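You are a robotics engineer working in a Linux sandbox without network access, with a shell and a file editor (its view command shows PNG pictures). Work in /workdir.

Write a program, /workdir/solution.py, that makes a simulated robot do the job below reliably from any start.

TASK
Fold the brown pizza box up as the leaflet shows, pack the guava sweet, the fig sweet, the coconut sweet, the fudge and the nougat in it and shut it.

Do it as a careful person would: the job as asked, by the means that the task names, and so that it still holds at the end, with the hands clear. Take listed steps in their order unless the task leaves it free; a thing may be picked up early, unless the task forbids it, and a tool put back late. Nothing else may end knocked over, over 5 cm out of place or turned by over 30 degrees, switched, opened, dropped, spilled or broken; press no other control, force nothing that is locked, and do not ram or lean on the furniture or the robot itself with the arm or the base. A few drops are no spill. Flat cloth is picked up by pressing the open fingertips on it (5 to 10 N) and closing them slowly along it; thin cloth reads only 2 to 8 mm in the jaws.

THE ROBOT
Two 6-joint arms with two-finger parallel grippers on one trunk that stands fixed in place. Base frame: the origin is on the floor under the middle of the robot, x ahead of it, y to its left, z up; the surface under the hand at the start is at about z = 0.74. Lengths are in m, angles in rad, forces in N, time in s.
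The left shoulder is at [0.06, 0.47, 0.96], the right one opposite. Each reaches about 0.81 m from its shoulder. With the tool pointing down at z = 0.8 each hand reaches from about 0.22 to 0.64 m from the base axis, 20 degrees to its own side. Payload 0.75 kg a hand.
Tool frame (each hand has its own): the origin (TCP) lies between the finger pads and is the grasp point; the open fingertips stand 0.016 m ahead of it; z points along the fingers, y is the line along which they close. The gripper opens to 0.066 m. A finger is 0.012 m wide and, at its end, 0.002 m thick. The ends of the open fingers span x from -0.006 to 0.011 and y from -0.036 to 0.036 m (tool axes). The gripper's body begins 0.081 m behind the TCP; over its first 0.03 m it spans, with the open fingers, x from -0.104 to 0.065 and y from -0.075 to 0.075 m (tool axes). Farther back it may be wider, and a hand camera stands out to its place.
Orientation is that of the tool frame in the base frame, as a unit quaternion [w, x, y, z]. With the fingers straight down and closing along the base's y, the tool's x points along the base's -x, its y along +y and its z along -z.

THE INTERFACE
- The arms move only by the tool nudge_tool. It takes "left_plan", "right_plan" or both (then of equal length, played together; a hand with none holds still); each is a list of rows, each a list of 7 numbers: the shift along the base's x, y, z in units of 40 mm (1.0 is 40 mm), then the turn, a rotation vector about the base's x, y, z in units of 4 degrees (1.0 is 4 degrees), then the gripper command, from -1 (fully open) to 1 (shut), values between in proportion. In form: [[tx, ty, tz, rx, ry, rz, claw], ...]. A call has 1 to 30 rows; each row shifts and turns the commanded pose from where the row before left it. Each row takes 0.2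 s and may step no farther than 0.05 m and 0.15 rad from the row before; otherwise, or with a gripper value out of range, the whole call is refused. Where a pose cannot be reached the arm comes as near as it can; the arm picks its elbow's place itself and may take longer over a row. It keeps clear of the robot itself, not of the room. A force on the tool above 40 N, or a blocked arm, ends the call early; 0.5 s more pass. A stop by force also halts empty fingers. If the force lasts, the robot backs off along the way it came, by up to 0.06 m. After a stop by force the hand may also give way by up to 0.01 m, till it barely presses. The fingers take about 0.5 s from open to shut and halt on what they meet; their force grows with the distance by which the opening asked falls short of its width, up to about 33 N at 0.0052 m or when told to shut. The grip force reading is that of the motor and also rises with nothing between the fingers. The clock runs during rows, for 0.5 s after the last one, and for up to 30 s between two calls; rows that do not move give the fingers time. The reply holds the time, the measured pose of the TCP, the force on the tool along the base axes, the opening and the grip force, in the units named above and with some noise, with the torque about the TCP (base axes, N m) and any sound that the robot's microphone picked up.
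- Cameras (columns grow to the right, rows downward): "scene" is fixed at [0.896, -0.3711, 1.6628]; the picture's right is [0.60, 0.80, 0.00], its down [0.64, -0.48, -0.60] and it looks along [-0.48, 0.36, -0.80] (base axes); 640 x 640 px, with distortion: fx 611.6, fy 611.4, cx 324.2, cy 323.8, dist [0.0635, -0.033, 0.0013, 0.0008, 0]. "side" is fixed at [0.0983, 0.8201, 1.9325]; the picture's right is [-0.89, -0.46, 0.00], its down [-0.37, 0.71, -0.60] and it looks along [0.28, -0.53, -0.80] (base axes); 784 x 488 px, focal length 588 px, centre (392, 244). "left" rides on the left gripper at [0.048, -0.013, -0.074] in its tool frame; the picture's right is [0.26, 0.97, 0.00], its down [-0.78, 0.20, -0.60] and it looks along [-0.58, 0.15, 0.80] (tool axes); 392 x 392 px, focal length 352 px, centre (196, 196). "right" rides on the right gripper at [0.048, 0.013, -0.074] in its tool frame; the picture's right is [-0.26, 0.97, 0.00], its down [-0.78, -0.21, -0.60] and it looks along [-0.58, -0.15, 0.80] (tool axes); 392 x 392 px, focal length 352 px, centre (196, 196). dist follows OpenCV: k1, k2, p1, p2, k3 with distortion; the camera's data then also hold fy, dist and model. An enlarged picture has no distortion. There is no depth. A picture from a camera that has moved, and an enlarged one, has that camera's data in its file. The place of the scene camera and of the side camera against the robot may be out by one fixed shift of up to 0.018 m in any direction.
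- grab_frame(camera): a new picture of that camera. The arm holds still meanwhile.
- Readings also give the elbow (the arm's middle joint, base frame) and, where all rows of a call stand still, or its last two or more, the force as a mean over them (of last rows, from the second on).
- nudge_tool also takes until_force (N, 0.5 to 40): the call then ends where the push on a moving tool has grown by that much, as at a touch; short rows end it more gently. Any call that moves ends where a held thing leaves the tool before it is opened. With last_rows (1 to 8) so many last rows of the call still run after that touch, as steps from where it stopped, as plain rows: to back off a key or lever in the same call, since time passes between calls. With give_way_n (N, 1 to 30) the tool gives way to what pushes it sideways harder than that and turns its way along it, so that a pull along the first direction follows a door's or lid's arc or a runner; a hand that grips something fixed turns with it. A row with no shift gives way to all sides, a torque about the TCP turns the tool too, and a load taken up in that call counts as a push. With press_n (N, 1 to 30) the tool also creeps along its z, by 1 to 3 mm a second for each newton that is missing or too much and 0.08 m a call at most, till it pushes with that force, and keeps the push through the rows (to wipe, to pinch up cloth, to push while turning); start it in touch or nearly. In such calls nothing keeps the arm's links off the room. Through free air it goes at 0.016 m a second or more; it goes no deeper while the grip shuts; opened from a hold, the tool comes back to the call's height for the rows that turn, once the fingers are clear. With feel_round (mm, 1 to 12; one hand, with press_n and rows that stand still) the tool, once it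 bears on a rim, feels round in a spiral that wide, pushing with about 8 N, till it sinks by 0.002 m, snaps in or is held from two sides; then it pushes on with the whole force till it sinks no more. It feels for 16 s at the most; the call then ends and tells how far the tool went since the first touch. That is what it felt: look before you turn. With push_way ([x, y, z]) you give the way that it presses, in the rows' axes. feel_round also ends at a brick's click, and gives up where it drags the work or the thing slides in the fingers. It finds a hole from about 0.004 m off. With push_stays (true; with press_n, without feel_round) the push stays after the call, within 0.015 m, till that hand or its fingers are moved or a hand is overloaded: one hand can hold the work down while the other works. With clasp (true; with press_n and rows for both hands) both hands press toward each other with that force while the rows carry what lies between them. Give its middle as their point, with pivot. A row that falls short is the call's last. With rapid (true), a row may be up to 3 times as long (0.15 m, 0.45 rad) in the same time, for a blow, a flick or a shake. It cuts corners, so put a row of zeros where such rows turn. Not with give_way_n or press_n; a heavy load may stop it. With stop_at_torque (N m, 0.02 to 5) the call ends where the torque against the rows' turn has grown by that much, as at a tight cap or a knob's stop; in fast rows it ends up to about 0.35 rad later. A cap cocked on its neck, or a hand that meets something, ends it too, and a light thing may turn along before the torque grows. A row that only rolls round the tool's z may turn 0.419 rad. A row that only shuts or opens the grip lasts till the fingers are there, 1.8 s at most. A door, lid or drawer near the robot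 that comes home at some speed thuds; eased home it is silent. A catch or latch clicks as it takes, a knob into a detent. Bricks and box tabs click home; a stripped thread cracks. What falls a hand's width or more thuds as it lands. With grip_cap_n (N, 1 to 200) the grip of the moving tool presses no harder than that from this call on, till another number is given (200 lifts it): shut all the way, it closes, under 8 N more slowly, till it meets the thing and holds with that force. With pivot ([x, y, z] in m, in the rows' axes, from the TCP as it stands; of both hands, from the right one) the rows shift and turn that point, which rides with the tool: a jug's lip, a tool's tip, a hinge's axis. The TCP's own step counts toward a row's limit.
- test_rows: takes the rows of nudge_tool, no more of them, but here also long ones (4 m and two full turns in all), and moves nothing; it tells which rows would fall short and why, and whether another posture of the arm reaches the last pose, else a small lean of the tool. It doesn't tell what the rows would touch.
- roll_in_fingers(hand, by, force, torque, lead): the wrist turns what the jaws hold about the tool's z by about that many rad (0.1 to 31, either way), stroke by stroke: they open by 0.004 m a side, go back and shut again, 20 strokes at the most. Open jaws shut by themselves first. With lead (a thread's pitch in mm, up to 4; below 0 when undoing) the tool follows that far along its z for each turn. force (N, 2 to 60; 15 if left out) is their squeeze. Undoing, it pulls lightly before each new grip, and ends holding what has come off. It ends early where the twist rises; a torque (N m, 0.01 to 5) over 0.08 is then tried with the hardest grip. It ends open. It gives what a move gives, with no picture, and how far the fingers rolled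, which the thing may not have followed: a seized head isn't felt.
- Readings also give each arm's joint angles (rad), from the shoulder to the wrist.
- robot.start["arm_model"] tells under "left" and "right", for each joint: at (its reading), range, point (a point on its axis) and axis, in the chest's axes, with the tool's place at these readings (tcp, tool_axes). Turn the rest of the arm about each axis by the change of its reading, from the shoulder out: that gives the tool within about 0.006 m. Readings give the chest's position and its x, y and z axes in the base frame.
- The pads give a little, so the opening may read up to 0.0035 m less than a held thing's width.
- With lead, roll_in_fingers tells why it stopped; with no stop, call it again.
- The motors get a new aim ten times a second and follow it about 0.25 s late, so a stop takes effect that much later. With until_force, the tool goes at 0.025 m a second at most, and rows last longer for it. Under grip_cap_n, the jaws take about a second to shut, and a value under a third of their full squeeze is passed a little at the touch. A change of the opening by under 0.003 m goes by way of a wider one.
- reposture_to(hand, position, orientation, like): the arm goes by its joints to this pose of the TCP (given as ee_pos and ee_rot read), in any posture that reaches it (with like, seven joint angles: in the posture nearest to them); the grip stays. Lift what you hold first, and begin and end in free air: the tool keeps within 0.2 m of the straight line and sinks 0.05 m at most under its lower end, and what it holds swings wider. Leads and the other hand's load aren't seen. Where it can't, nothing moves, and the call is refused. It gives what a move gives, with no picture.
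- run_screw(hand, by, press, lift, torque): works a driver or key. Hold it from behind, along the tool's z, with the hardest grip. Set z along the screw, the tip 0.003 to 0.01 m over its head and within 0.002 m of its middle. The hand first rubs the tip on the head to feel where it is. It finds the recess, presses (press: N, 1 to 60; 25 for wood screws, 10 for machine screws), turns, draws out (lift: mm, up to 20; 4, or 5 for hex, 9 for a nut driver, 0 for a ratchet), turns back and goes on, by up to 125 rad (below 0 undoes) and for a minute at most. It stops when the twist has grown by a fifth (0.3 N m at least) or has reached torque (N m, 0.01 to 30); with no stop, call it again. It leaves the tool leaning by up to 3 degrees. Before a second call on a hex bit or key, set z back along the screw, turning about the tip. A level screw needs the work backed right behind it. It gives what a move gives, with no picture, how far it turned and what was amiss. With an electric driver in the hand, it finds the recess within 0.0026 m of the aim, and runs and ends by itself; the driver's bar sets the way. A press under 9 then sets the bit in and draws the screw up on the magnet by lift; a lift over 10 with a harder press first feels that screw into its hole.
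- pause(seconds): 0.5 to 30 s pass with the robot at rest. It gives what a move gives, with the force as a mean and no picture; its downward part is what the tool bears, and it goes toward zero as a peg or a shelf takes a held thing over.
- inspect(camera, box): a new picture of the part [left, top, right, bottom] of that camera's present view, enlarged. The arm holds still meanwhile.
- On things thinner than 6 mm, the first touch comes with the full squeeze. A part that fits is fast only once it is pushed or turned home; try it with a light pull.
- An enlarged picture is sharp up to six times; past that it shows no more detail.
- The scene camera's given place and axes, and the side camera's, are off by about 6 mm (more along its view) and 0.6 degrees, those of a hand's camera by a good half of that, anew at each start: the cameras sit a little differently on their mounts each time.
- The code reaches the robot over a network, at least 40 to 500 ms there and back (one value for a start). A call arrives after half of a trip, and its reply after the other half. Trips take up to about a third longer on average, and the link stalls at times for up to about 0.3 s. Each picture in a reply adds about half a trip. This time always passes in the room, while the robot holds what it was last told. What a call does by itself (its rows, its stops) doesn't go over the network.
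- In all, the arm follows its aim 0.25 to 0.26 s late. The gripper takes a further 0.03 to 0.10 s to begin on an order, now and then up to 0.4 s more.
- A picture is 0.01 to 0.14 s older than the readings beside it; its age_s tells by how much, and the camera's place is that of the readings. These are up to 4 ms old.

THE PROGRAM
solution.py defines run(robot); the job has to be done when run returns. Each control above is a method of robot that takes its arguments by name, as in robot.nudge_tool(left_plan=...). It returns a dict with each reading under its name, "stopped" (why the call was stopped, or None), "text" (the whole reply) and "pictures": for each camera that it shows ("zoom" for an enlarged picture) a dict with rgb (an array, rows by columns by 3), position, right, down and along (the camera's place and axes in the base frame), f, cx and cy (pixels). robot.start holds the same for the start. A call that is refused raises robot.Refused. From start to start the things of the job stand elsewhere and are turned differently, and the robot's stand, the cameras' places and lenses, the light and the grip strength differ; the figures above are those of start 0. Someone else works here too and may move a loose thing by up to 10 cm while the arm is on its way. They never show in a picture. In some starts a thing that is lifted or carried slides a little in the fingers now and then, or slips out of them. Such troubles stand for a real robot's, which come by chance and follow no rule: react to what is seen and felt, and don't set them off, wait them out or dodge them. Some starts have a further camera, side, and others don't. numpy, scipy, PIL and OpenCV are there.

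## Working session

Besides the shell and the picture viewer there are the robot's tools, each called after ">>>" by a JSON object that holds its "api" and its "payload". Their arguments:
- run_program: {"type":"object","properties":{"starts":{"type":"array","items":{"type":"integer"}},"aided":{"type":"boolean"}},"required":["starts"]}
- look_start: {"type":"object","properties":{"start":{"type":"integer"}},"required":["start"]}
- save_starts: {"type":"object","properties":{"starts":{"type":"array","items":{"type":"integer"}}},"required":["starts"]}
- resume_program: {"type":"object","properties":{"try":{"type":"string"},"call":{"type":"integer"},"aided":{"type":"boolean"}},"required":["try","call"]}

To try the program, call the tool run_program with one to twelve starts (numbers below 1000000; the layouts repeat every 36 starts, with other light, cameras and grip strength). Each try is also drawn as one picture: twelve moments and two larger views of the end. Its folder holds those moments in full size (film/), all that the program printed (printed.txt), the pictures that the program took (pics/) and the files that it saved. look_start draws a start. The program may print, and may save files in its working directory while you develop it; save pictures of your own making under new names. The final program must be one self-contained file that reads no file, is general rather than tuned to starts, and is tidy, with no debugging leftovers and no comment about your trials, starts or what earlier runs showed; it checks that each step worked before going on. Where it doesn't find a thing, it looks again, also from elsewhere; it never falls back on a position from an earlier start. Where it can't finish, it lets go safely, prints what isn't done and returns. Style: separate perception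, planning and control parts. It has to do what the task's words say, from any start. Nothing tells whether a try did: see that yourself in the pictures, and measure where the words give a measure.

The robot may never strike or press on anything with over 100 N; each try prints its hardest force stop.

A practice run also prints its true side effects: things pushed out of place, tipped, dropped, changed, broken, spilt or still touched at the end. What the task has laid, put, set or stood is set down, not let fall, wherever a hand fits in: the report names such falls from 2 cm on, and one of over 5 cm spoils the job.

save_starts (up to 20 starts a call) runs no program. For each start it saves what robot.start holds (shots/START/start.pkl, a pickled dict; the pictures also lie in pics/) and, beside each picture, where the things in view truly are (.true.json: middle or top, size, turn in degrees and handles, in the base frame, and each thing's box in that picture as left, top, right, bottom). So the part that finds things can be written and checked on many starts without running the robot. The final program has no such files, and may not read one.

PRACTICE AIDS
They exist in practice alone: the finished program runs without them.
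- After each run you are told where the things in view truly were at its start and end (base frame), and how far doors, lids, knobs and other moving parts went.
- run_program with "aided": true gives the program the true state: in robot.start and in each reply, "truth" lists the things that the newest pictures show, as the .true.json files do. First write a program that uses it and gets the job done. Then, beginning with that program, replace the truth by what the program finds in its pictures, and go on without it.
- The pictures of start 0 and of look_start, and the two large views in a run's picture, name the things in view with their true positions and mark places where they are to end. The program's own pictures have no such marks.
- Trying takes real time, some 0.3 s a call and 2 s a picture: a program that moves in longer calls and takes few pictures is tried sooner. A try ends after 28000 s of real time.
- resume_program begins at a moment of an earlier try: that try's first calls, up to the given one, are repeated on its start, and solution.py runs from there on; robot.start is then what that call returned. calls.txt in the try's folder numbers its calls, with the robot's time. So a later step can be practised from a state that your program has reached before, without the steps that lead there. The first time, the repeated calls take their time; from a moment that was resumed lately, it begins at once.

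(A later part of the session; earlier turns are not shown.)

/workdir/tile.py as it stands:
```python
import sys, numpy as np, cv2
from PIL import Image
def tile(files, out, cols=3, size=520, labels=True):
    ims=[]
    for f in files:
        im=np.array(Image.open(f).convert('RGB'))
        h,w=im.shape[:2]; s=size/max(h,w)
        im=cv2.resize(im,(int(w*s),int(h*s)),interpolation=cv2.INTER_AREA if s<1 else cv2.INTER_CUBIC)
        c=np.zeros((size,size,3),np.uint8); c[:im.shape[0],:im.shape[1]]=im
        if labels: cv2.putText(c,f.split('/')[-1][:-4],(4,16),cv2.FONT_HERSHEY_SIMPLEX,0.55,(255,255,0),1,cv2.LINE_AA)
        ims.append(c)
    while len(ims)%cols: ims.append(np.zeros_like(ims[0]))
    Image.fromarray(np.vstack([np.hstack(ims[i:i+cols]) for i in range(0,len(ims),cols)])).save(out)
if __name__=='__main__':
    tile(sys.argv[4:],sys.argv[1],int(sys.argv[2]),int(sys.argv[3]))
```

View /workdir/v/a.png

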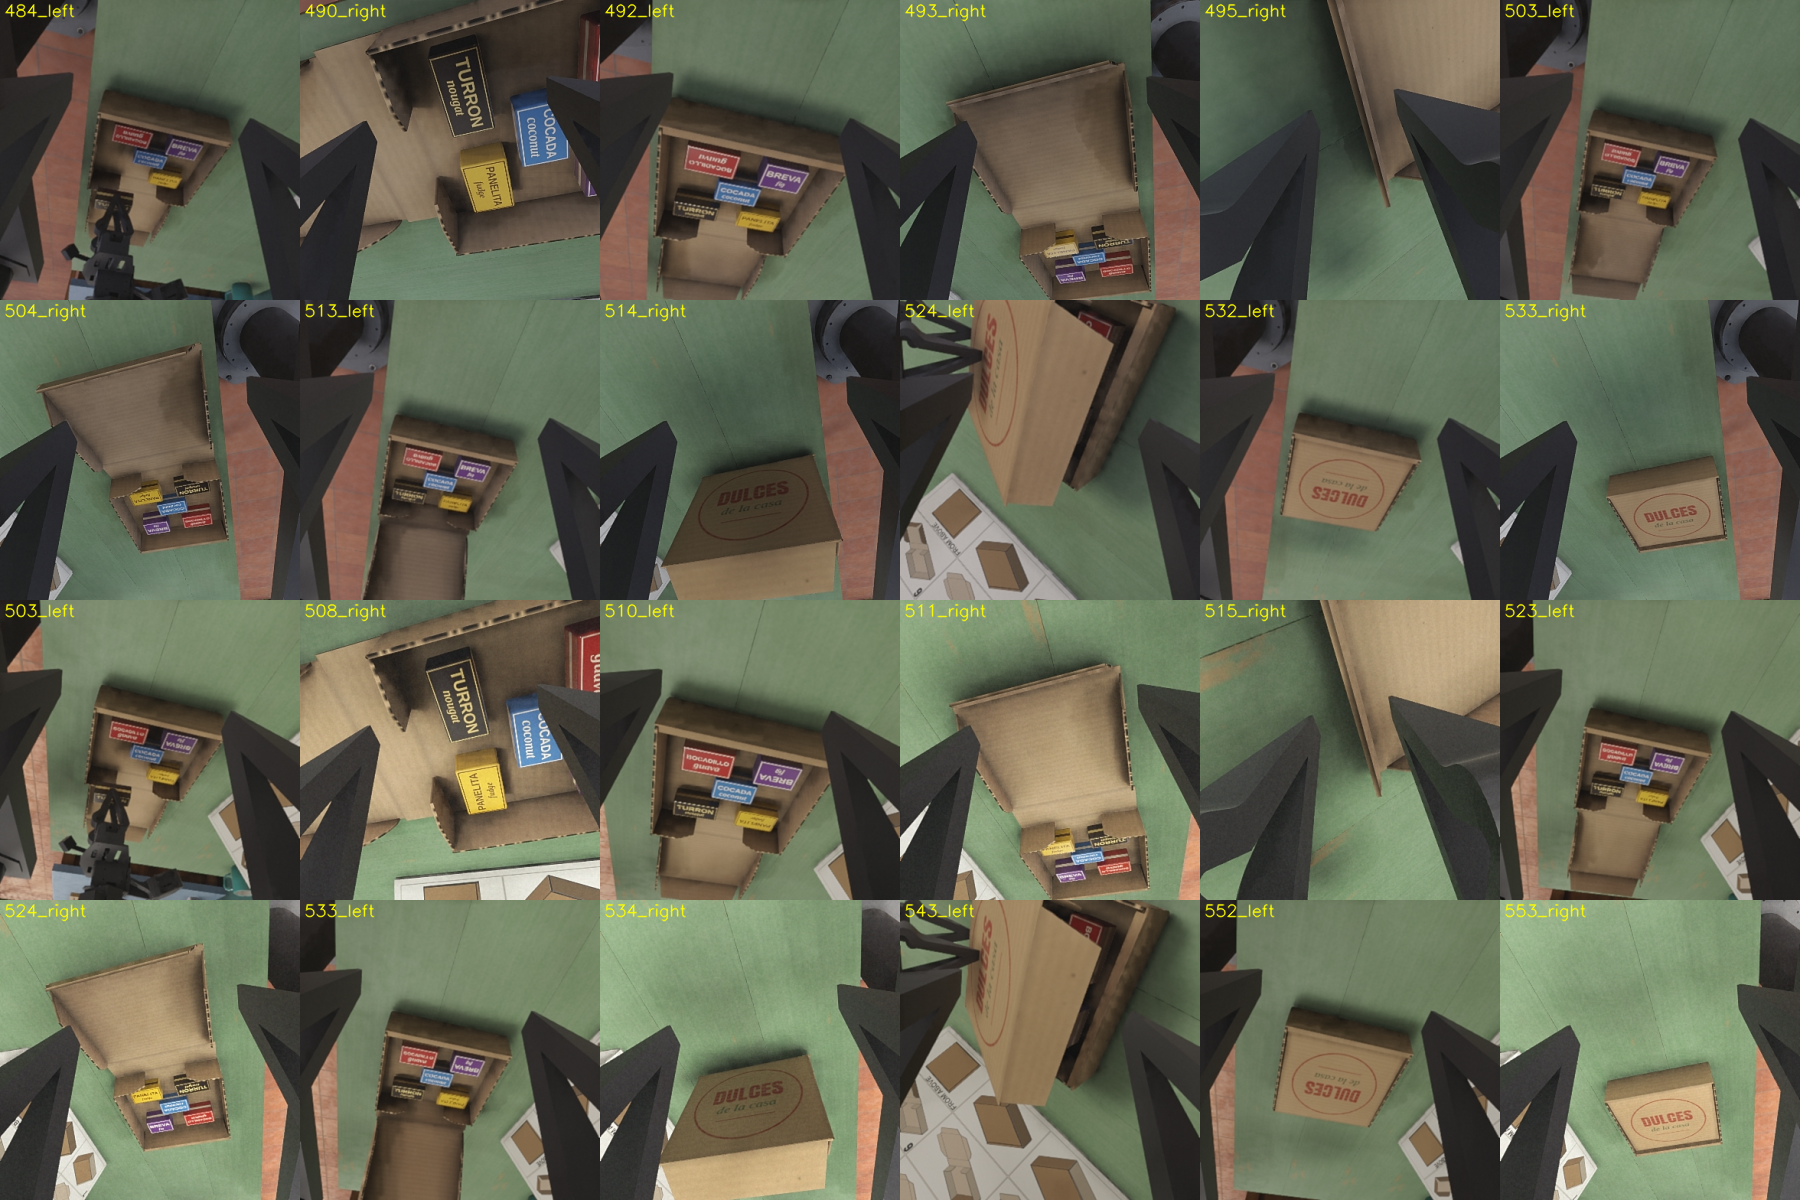

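View /workdir/runs/056_start149/film.png

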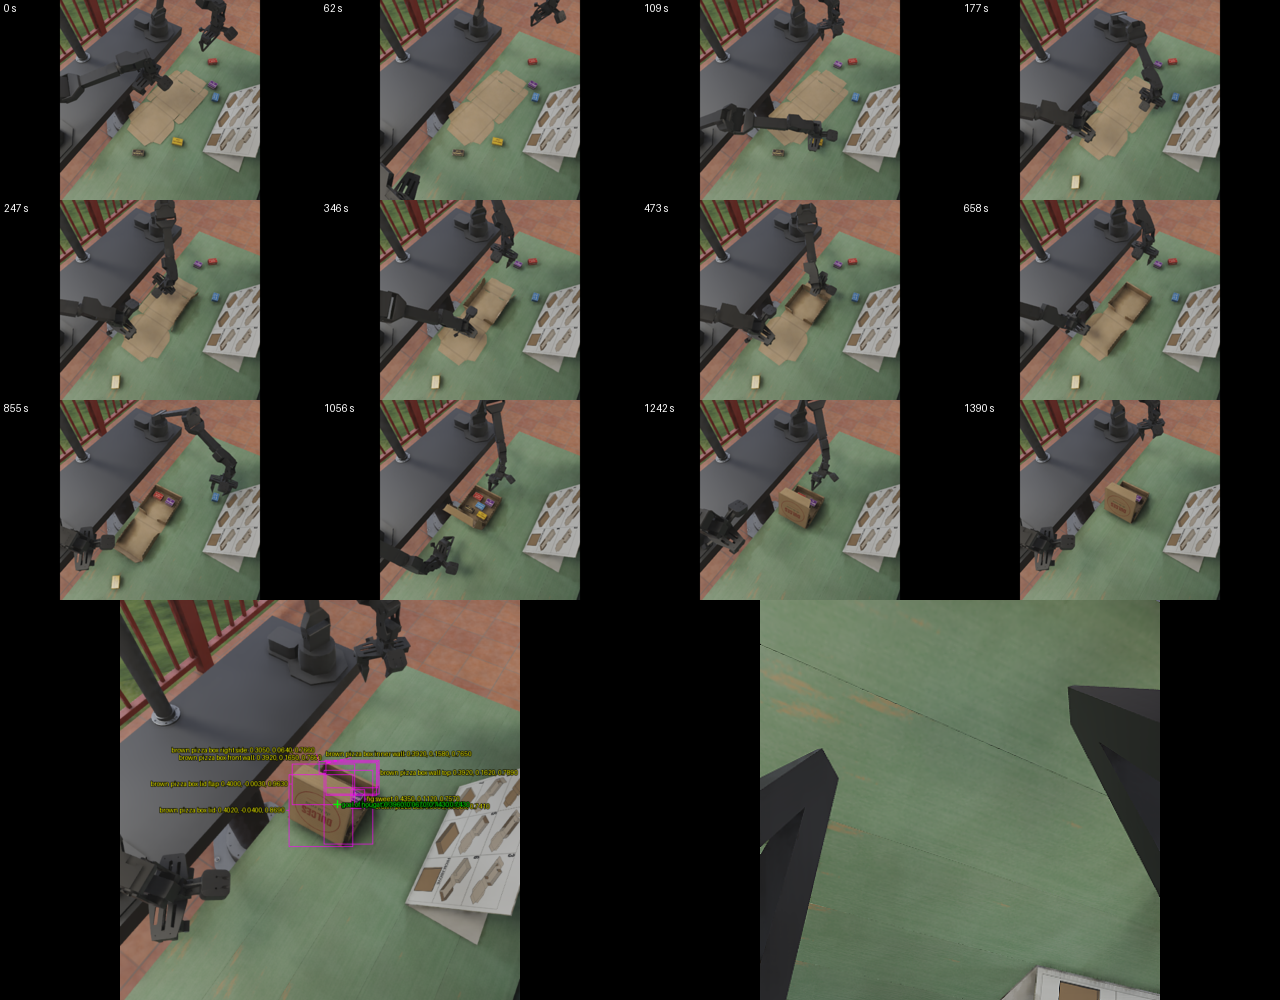

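```bash
cd /workdir; cmp solution.py /tmp/solution_056.py && echo same; wc -l solution.py; ls runs/056_start149/pics | sed -n 1,5p; ls runs/056_start149/pics | tail -130 | tr '\n' ' '; echo; tail -40 runs/056_start149/printed.txt
```

```text
same
2250 solution.py
000_left.json
000_left.png
000_right.json
000_right.png
000_scene.json
345_right.json 345_right.png 349_right.json 349_right.png 356_right.json 356_right.png 358_right.json 358_right.png 366_left.json 366_left.png 367_right.json 367_right.png 373_right.json 373_right.png 379_left.json 379_left.png 380_right.json 380_right.png 386_right.json 386_right.png 392_left.json 392_left.png 393_right.json 393_right.png 396_right.json 396_right.png 403_right.json 403_right.png 405_right.json 405_right.png 409_right.json 409_right.png 414_left.json 414_left.png 415_right.json 415_right.png 422_left.json 422_left.png 423_right.json 423_right.png 425_left.json 425_left.png 431_right.json 431_right.png 437_left.json 437_left.png 440_left.json 440_left.png 445_right.json 445_right.png 451_left.json 451_left.png 455_left.json 455_left.png 469_left.json 469_left.png 473_left.json 473_left.png 479_right.json 479_right.png 486_left.json 486_left.png 488_right.json 488_right.png 493_left.json 493_left.png 500_right.json 500_right.png 504_right.json 504_right.png 512_left.json 512_left.png 518_right.json 518_right.png 520_left.json 520_left.png 521_right.json 521_right.png 525_right.json 525_right.png 532_left.json 532_left.png 533_right.json 533_right.png 544_left.json 544_left.png 545_right.json 545_right.png 556_left.json 556_left.png 565_left.json 565_left.png 566_right.json 566_right.png 577_left.json 577_left.png 585_left.json 585_left.png 586_right.json 586_right.png 597_left.json 597_left.png 606_left.json 606_left.png 607_right.json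 607_right.png 609_left.json 609_left.png 610_right.json 610_right.png 621_left.json 621_left.png 628_left.json 628_left.png 629_right.json 629_right.png 631_left.json 631_left.png 632_right.json 632_right.png 635_left.json 635_left.png 636_right.json 636_right.png 645_left.json 645_left.png 654_left.json 654_left.png 655_right.json 655_right.png 
Stopped: the lid did not stay in place
Not done: shut the box
```

```bash
cd /workdir; grep -n "def hold_ajar" -A140 src/f_job.py
```

```text
394:    def hold_ajar(self, step):
395-        """The open rear hand brings the lid down until it is ajar; gives the way by which that hand came."""
396-        arm, first = self.arms[step.hand], min(lid_angle(self.box), 100) - 5
397-        path = [fork_pose(self.box, arm.name, degrees) for degrees in between(first, step.AJAR, 4)]
398-        outside = path[0].but(tip=path[0].tip + self.box.way(0, 0.045 + 0.11 * np.cos(first * DEG), 0), push=NO_PUSH)
399-        self.back_front(step)
400-        self.arrive(arm, outside, 0.26)
401-        self.hands.play({arm: through(outside, path[:1], 0.015) + path})
402-        self.box = lid_at(self.box, step.AJAR)
403-        return [outside] + path
404-
405-    def tuck_flap(self, step):
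406-        """The rear hand holds the lid ajar and backs the box, while the front hand pushes the flap in."""
407-        rear, front, hands = self.arms[step.hand], self.arms[step.holder], self.hands
408-        way_in = self.hold_ajar(step)
409-        hands.move(front, front.goal.backed(0.06), flap_lookout(self.box, front.name))
410-        self.box = measure([hands.view(front)], self.box, step.ajar_choices())
411-        tuck = tuck_path(self.box, front.name)
412-        hands.move(front, tuck[0].backed(0.015))
413-        hands.settle(front)
414-        tuck, forwards = through(front.goal, tuck[:1], 0.006) + tuck, self.box.way(0, -1, 0)
415-        backs = [rear.goal.but(push=rear.goal.push + forwards * max(-pose.push @ forwards, 0)) for pose in tuck]
416-        self.box = lid_at(self.box, 180)
417-        hands.play({front: tuck, rear: backs}, wait=8)
418-        hands.move(front, tuck[-1].raised(0.002), tuck[-1].backed(0.13), step=0.02, wait=0)
419-        hands.play({rear: [pose.but(push=NO_PUSH) for pose in way_in[:0:-2]] + through(way_in[1], way_in[:1])}, wait=0)
420-
421-    def press_lid(self, step):
422-        front, rear = self.arms[step.holder], self.arms[step.hand]
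423-        pose = lid_press_pose(self.box, front.name)
424-        self.hands.go({front: pose.raised(0.04), rear: watching(self.box, rear.name, 0, step.watch, step.height)}, 0.12)
425-        self.hands.move(front, pose.raised(0.002), pose, step=0.006, wait=10)
426-        self.box = lid_at(self.box, 180)
427-        self.hands.move(front, pose.raised(0.002), pose.raised(0.04), step=0.01, wait=0)
428-
429-    def shut_lid(self, step):
430-        stage = np.searchsorted([11, 58, 165], lid_angle(self.box))
431-        (self.lift_lid, self.swing_lid, self.tuck_flap, self.press_lid)[stage](step)
432-
433-    # the sweets
434-
435-    def others(self, name):
436-        return [sweet for sweet in self.sweets.values() if sweet.name != name]
437-
438-    def search(self, name):
439-        """Looks for a sweet all over the table and in the box, from ever more places."""
440-        views = []
441-        for aside, height in ((0.07, 200), (0.0, 260)):
442-            views += self.scan(aside)
443-            over_box = self.views_from({hand: watching(self.box, hand, 0, y, height, 0) for hand, y in zip(hands_for(self.box), (-40, 80))}, 0.2)
444-            sweet = find_sweet(views, name, self.box) or find_sweet(over_box, name, self.box)
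445-            if sweet:
446-                break
447-        sweet = sweet or find_sweet([Picture(self.robot.grab_frame(camera='scene')['pictures']['scene'])], name, self.box)
448-        if not sweet:
449-            raise Setback(f'the {name} is not in sight')
450-        self.sweets[name] = sweet
451-
452-    def sight(self, name):
453-        """Brings a hand over a sweet and finds it exactly; gives the grip for it."""
454-        for _ in range(5):
455-            if name not in self.sweets:
456-                self.search(name)
457-            known = self.sweets[name]
458-            grip = self.room.grip_for(known, self.box, self.others(name), self.failed[name])
459-            arm = self.arms[grip.hand]
460-            goals = {other: standby(other.name) for other in self.arms.values() if other is not arm}
461-            try:
462-                self.hands.go({**goals, arm: arm.nearest(grip.lookout(known), REACH)}, 0.1, grip_cap_n=FULL_GRIP)
463-            except Short:
464-                self.failed[name].append(grip)
465-                del self.sweets[name]
466-                raise
467-            self.hands.settle(arm)
468-            views = [self.hands.view(arm)]
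469-            sweet = find_sweet(views, name, self.box, known.foot)
470-            if not sweet:
471-                views += self.views_from({arm.name: arm.goal.raised(0.13)}, 0)
472-                sweet = find_sweet(views, name, self.box, known.foot)
473-            if not sweet:
474-                del self.sweets[name]
475-                continue
476-            self.sweets[name] = sweet
477-            if len(views) == 1 and np.linalg.norm(sweet.foot - known.foot) < 0.02 and abs(np.sin(sweet.yaw - known.yaw)) < 0.3:
478-                return grip
479-        raise Setback(f'the {name} was not found')
480-
481-    def take(self, name, grip):
482-        arm, sweet = self.arms[grip.hand], self.sweets[name]
483-        pose = grip.pose(sweet)
484-        over = pose.backed(0.02).raised(0.012)
485-        self.hands.play({arm: arm.travel(arm.goal, over, 0.025)})
486-        self.hands.settle(arm)
487-        self.hands.move(arm, pose, step=0.01)
488-        if arm.pose().tip[2] - pose.tip[2] > 0.009:
489-            raise Setback('a finger stands on the sweet')
490-        self.hands.play({arm: [pose.but(gap=0.0)]}, grip_cap_n=SOFT_GRIP, wait=0)
491-        if abs(arm.opening - sweet.size[grip.across]) > 0.006:
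492-            self.hands.play({arm: [pose] * 2}, wait=0)
493-            raise Setback('the jaws have missed the sweet')
494-
495-    def follow_box(self, grip, placed):
496-        """While a sweet waits over its place in the tray, the free hand sees whether the box has moved; gives the place anew."""
497-        arm, free = sorted(self.arms.values(), key=lambda each: each.name != grip.hand)
498-        self.hands.go({arm: grip.pose(placed).but(gap=0.0).raised(0.07), free: free.nearest(sentry(self.box, free.name))}, 0.075)
499-        views = [self.hands.view(free)]
500-        box = self.measured(views)
501-        moved = placed.moved(box.point(*self.box.local(placed.foot)), placed.yaw + box['yaw'] - self.box['yaw'])
502-        if np.linalg.norm(moved.foot - placed.foot) < 0.008 or share(views, box) < max(0.42, share(views, self.box) + 0.1):
503-            return placed
504-        self.box = box
505-        return moved
506-
507-    def put(self, grip, target):
508-        """Carries the held sweet to a place and sets it down there, or else back where it came from."""
509-        arm = self.arms[grip.hand]
510-        for tries in range(4):
511-            placed = target if tries < 3 else self.sweets[target.name]
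512-            try:
513-                if Pack.holds(self.box, placed):
514-                    placed = target = self.follow_box(grip, placed)
515-                pose = grip.pose(placed).but(gap=0.0)
516-                self.hands.go({arm: pose.raised(0.035)}, 0.075)
517-                self.hands.settle(arm)
518-                self.hands.move(arm, pose, step=0.008)
519-                break
520-            except Slip:
521-                raise
522-            except Setback:
523-                self.hands.regain(0.02, keep=arm)
524-        if arm.opening < placed.size[grip.across] - 0.012:
525-            raise Slip('the sweet is gone')
526-        free = arm.goal.but(gap=min(arm.opening + 0.008, OPEN))
527-        self.hands.play({arm: [free] * 3 + through(free, [free.raised(0.015), free.raised(0.06)], 0.015)}, wait=0)
528-        self.sweets[placed.name] = placed
529-
530-    def carry(self, name, grip, target):
531-        """Takes a sweet to a place, and notes where it is then seen to lie if that is elsewhere."""
532-        try:
533-            self.take(name, grip)
534-        except Short:
```

```bash
cd /workdir; P=runs/056_start149/pics; python3 tile.py v/a.png 5 392 $P/544_left.png $P/545_right.png $P/556_left.png $P/565_left.png $P/566_right.png $P/577_left.png $P/585_left.png $P/586_right.png $P/597_left.png $P/606_left.png $P/607_right.png $P/609_left.png $P/621_left.png $P/628_left.png $P/629_right.png $P/635_left.png $P/636_right.png $P/645_left.png $P/654_left.png $P/655_right.png; sed -n '530,665p' runs/056_start149/calls.txt | cut -c1-200
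```

```text
530 1155.6 s nudge_tool
531 1155.7 s grab_frame
532 1155.9 s grab_frame
533 1166.9 s nudge_tool
534 1168.3 s nudge_tool
535 1169.7 s nudge_tool
536 1171.6 s nudge_tool
537 1177.1 s nudge_tool
538 1178.5 s nudge_tool
539 1179.9 s nudge_tool
540 1185.2 s nudge_tool
541 1188.0 s nudge_tool
542 1188.1 s grab_frame
543 1190.7 s nudge_tool
544 1192.1 s nudge_tool
545 1193.5 s nudge_tool
546 1200.2 s nudge_tool
547 1205.2 s nudge_tool
548 1207.7 s nudge_tool
549 1210.5 s nudge_tool
550 1215.6 s nudge_tool
551 1215.8 s grab_frame
552 1216.0 s grab_frame
553 1224.5 s nudge_tool
554 1224.6 s grab_frame
555 1224.8 s grab_frame
556 1241.9 s nudge_tool
557 1243.3 s nudge_tool
558 1244.8 s nudge_tool
559 1246.6 s nudge_tool
560 1252.0 s nudge_tool
561 1253.5 s nudge_tool
562 1254.9 s nudge_tool
563 1260.1 s nudge_tool
564 1263.2 s nudge_tool
565 1263.3 s grab_frame
566 1265.8 s nudge_tool
567 1272.5 s nudge_tool
568 1277.5 s nudge_tool
569 1280.0 s nudge_tool
570 1282.8 s nudge_tool
571 1287.9 s nudge_tool
572 1288.0 s grab_frame
573 1288.2 s grab_frame
574 1296.3 s nudge_tool
575 1296.4 s grab_frame
576 1296.6 s grab_frame
577 1310.9 s nudge_tool
578 1311.0 s grab_frame
579 1311.2 s grab_frame
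580 1333.6 s nudge_tool
581 1335.1 s nudge_tool
582 1336.5 s nudge_tool
583 1338.3 s nudge_tool
584 1344.2 s nudge_tool
585 1345.6 s nudge_tool
586 1350.9 s nudge_tool
587 1353.7 s nudge_tool
588 1353.8 s grab_frame
589 1356.4 s nudge_tool
590 1357.9 s nudge_tool
591 1364.6 s nudge_tool
592 1369.6 s nudge_tool
593 1372.1 s nudge_tool
594 1374.9 s nudge_tool
595 1380.0 s nudge_tool
596 1380.1 s grab_frame
597 1380.3 s grab_frame
598 1389.6 s nudge_tool
```

View /workdir/v/a.png

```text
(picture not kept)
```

```bash
cd /workdir; grep -n "def tuck_path" -B30 -A45 src/d_plan.py; grep -n "class ShutLid" -A50 src/d_steps.py
```

```text
239-
240-
241-FLAP_GOAL = 110
242-FLAP_REST = set_after(FLAP_GOAL)
243-
244-
245-def lid_over(box, degrees, flap=FLAP_REST):
246-    """The box with its lid at this angle to the table, while the back wall stays as it is."""
247-    return box.changed({'lid': degrees * DEG - box['back wall'], 'lid flap': flap * DEG})
248-
249-
250-def tuck_pose(box, hand, lid, flap):
251-    """The outer finger holds the flap at an angle, and the inner one keeps the lid from springing up."""
252-    axes = leaning(box, hand, (0, -40), (0, 1))
253-    return against(lid_over(box, lid, flap), 'lid flap', (0, 353.5), axes, 0.034, (finger_on(axes, box.way(0, -1, 0)),),
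254-                   moment(162, flap, FLAP_REST) / 0.026)
255-
256-
257-def flap_lookout(box, hand):
258-    """A pose from which the camera sees the whole flap of a lid that is ajar."""
259-    pose = tuck_pose(box, hand, lid_angle(box), FLAP_REST).backed(0.075)
260-    return pose.but(tip=pose.tip + pose.axes[:, 0] * 0.06, gap=OPEN)
261-
262-
263-def lid_press_pose(box, hand, lid=180, gap=62, lean=20, force=8.0):
264-    """The inner finger presses on the lid, with the outer one in front of the box."""
265-    axes = leaning(box, hand, (0, -lean), (0, 1))
266-    return against(lid_over(box, lid), 'lid', (0, 297), axes, gap * MM, (finger_on(axes, box.way(0, 1, 0)),), force)
267-
268-
269:def tuck_path(box, hand):
270-    """Bends the flap in, lowers it behind the front wall, hands the lid over to the inner finger and presses it home."""
271-    lid = lid_angle(box)
272-    stops = [(lid, 15), (lid, FLAP_REST + 8), (max(lid, 162), 112), (167, 112), (170.5, 106)]
273-    path = [tuck_pose(box, hand, *state) for first, last, count in zip(stops, stops[1:], (8, 12, 6, 6))
274-            for state in np.linspace(first, last, count)[1:]]
275-    path += through(path[-1], [lid_press_pose(box, hand, 171, *hold, 1.5) for hold in ((41, 29), (50, 24), (62, 20))], 0.006)
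276-    return path + [lid_press_pose(box, hand, degrees, force=force) for degrees, force in zip(np.linspace(172, 180, 7), np.linspace(2, 8, 7))]
277-
278-
279-FRONT = ('front wall', 'wall top', 'inner wall')
280-RAISING = np.array([(4, 5, 12), (18, 9, 18), (40, 11, 21), (66, 11, 22), (88, 12, 22)], float)
281-# the three creases; how far from its crease a fingertip bears on the inner wall (mm), and how hard; the hand's lean
282-CREASING = np.array([(32, 3, 10, 7, 0, 38), (60, 5, 12, 7, 2, 34), (88, 7, 14, 7, 3, 30), (90, 16, 20, 7, 18, 30),
283-                     (90, 40, 22, 8, 14, 30)], float)
284-CATCHING = np.array([(90, 45, 22, 8, 13, 30), (90, 70, 26, 9, 12, 30), (90, 88, 32, 9.5, 12, 30), (90, 95, 42, 11, 12, 30)], float)
285-FOLDING = np.array([(90, 95, 40, 14, 9, 30), (90, 92, 40, 21, 6, 30), (90, 92, 45, 28, 4, 16), (90, 92, 54, 38, 3, 2)], float)
286-ASTRIDE = 32
287-
288-
289-def stages(table):
290-    return [[np.interp(stage, np.arange(len(table)), column) for column in table.T] for stage in np.arange(0, len(table) - 0.9, 0.25)]
291-
292-
293-def astride(box, hand, y, z, gap, lean, push=0.0):
294-    """A pose astride the front wall, given by its outer fingertip's place and the opening (mm)."""
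295-    axes = leaning(box, hand, (0, -lean), (0, 1))
296-    return Pose.at(box.point(0, y, z), axes, gap * MM, finger_on(axes, box.way(0, -1, 0)), push).but(finger=0.0)
297-
298-
299-def pinching_front(box, hand, z, push):
300-    return astride(box, hand, -98.3, z, 10, 0, push).but(gap=0.0)
301-
302-
303-def raise_front_path(box, hand):
304-    """The shut fingers slide under the edge of the front wall's strip, raise the strip and let it spring back."""
305-    flap, axes, path = Flap('wall top', 0, 'inner wall'), leaning(box, hand, (0, -30), (0, 1)), []
306-    inner = finger_on(axes, box.way(0, 1, 0))
307-    along_back = axes[:, 2] * np.cos(19.4 * DEG) - axes[:, 1] * inner * np.sin(19.4 * DEG)
308-    for angles in stages(RAISING):
309-        state = box.changed({name: max(angle * DEG, box[name]) for name, angle in zip(FRONT, angles)})
310-        if sum(state[name] for name in FRONT) < 80 * DEG:
311-            path.append(Pose(flap.at(box, *flap.edge(state)) + (along_back * 16 - axes[:, 1] * inner * 1.5) * MM, axes, 0.0))
312-        else:
313-            path.append(against(state, 'inner wall', (0, -181), axes, force=3.0))
314-    edge_out, edge_z = flap.edge(box)
155:class ShutLid(Step):
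156-    """The back wall and the lid are swung over, with the wings and the flap inside."""
157-
158-    name, watch, height, AJAR = 'lid', 150, 240, 156
159-
160-    def __init__(self, box):
161-        self.holder, self.hand = hands_for(box)
162-
163-    def done(self, box):
164-        return lid_angle(box) > 176
165-
166-    def choices(self):
167-        return [[lid_state(back, lid) for back in range(0, 91, 5) for lid in range(0, 106, 5) if abs(back - lid) < 45]]
168-
169-    def ajar_choices(self):
170-        return [[lid_state(back, total - back) for back in (78, 84, 90) for total in range(144, 167, 2)], angles_of('lid flap', -5, 70, 5)]
171-
172-    def poses(self, box):
173-        work = lid_lift_path(box, self.hand, [0, 70]) + lid_swing_path(box, self.hand, [15, 90, self.AJAR])
174-        return [(self.hand, pose) for pose in work] + [(self.holder, lid_press_pose(lid_at(box, 180), self.holder))]
175-
176-
177-def leaflet(box):
178-    """The folding steps in the leaflet's order."""
179-    sides = sorted(SIDES, key=lambda side: -box.way(SIDES[side], 0, 0)[0])
180-    return ([FoldFlap(box, side + ' side') for side in sides]
181-            + [TuckEar(box, side, end) for end in ('back', 'front') for side in sides]
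182-            + [TrueWall(box, side) for side in sides] + [RollFront(box)]
183-            + [FoldFlap(box, name) for name in (sides[0] + ' lid wing', sides[1] + ' lid wing', 'lid flap')])
184-
185-
186-def block(low, high):
187-    """Points on the faces of a block given in mm."""
188-    grid = np.stack(np.meshgrid(*(between(a, b, 16) for a, b in zip(low, high)), indexing='ij'), -1).reshape(-1, 3)
189-    return grid[(np.isclose(grid, low) | np.isclose(grid, high)).any(1)] * MM
190-
191-
192-HAND_BODY = np.concatenate([block((-30, -75, -100), (30, 75, -81)), block((-104, -21, -135), (-30, 21, -85)),
193-                            block((43, -25, -93), (65, 25, -71)), block((-30, -30, -220), (30, 30, -100))]) - TIP
194-PLATFORM = 0.18, 0.833
195-REACH = 0.592
196-
197-
198-def hand_points(pose):
199-    return pose.tip + np.concatenate([HAND_BODY, finger_outline(pose.gap, (-1, 1))[::6]]) @ pose.axes.T
200-
201-
202-class Room:
203-    """How much room the hands and the box have: the arms' reach, the robot's platform, the leaflet, the table's edge."""
204-
205-    def __init__(self, ground, kinematics):
```

```bash
cd /workdir; P=runs/056_start149/pics; python3 tile.py v/a.png 3 650 $P/556_left.png $P/577_left.png $P/597_left.png $P/621_left.png $P/565_left.png $P/635_left.png; ls runs/056_start149 runs/056_start149/film; cat /tmp/replay.py; ls runs/056_start149/pics/*.png | wc -l; wc -l runs/056_start149/calls.txt
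```

```text
runs/056_start149:
calls.txt
film
film.png
pics
printed.txt
solution.py

runs/056_start149/film:
00_0s.png
01_62s.png
02_109s.png
03_177s.png
04_247s.png
05_346s.png
06_473s.png
07_658s.png
08_855s.png
09_1056s.png
10_1242s.png
11_1390s.png
"""rebuilds hand views of an unaided run from its saved pictures"""
exec(open('/workdir/vis.py').read())
import json
from PIL import Image
class Replay:
    def __init__(s,run):
        s.run=run; k=int(run.split('start')[1]); f=f'/workdir/shots/{k}/start.pkl'
        s.start=pickle.load(open(f if os.path.exists(f) else f'/workdir/shots/{k%36}/start.pkl','rb'))
        s.arms={h:Arm(h,s.start) for h in('left','right')}; s.mount={}
        for h,a in s.arms.items():
            p,R=a.kinematics.pose(a.q); c=Picture(s.start['pictures'][h]); s.mount[h]=((c.position-p)@R,R.T@c.axes)
        s.names=sorted(os.path.basename(f)[:-4] for f in glob.glob(f'/workdir/runs/{run}/pics/*.png') if not os.path.basename(f).startswith('000'))
    def data(s,name):
        d=json.load(open(f'/workdir/runs/{s.run}/pics/{name}.json')); d['rgb']=np.array(Image.open(f'/workdir/runs/{s.run}/pics/{name}.png').convert('RGB')); return d
    def view(s,name,opening=0.066):
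        d=s.data(name); h=name.split('_')[1]; a=s.arms[h]
        axes=Rotation.from_matrix(np.stack([d['right'],d['down'],d['along']],1)).as_matrix(); R=axes@s.mount[h][1].T; p=np.array(d['position'])-R@s.mount[h][0]
        v=HandView(d,a.calibration,a.kinematics.reach(p,R)[0],opening); v.name=name; v.hand=h; return v
    def survey(s):
        s.fixed=[Picture(s.data('000_'+n)) for n in('scene','side') if os.path.exists(f'/workdir/runs/{s.run}/pics/000_{n}.png')]
        views=[s.view(n) for n in s.names[:2]]
        box=calibrate(views,find_box(views+s.fixed,Box(0.4,0,TABLE,0),np.arange(0,360,4)*DEG),(50,35,24))
        views+=[s.view(n) for n in s.names[2:18]]
        s.box=calibrate(views,box,(60,45,30,20,13,8,5,3,3)); s.views=views; s.scanned=[s.view(n) for n in s.names[18:26]]
        return s
158
598 runs/056_start149/calls.txt
```

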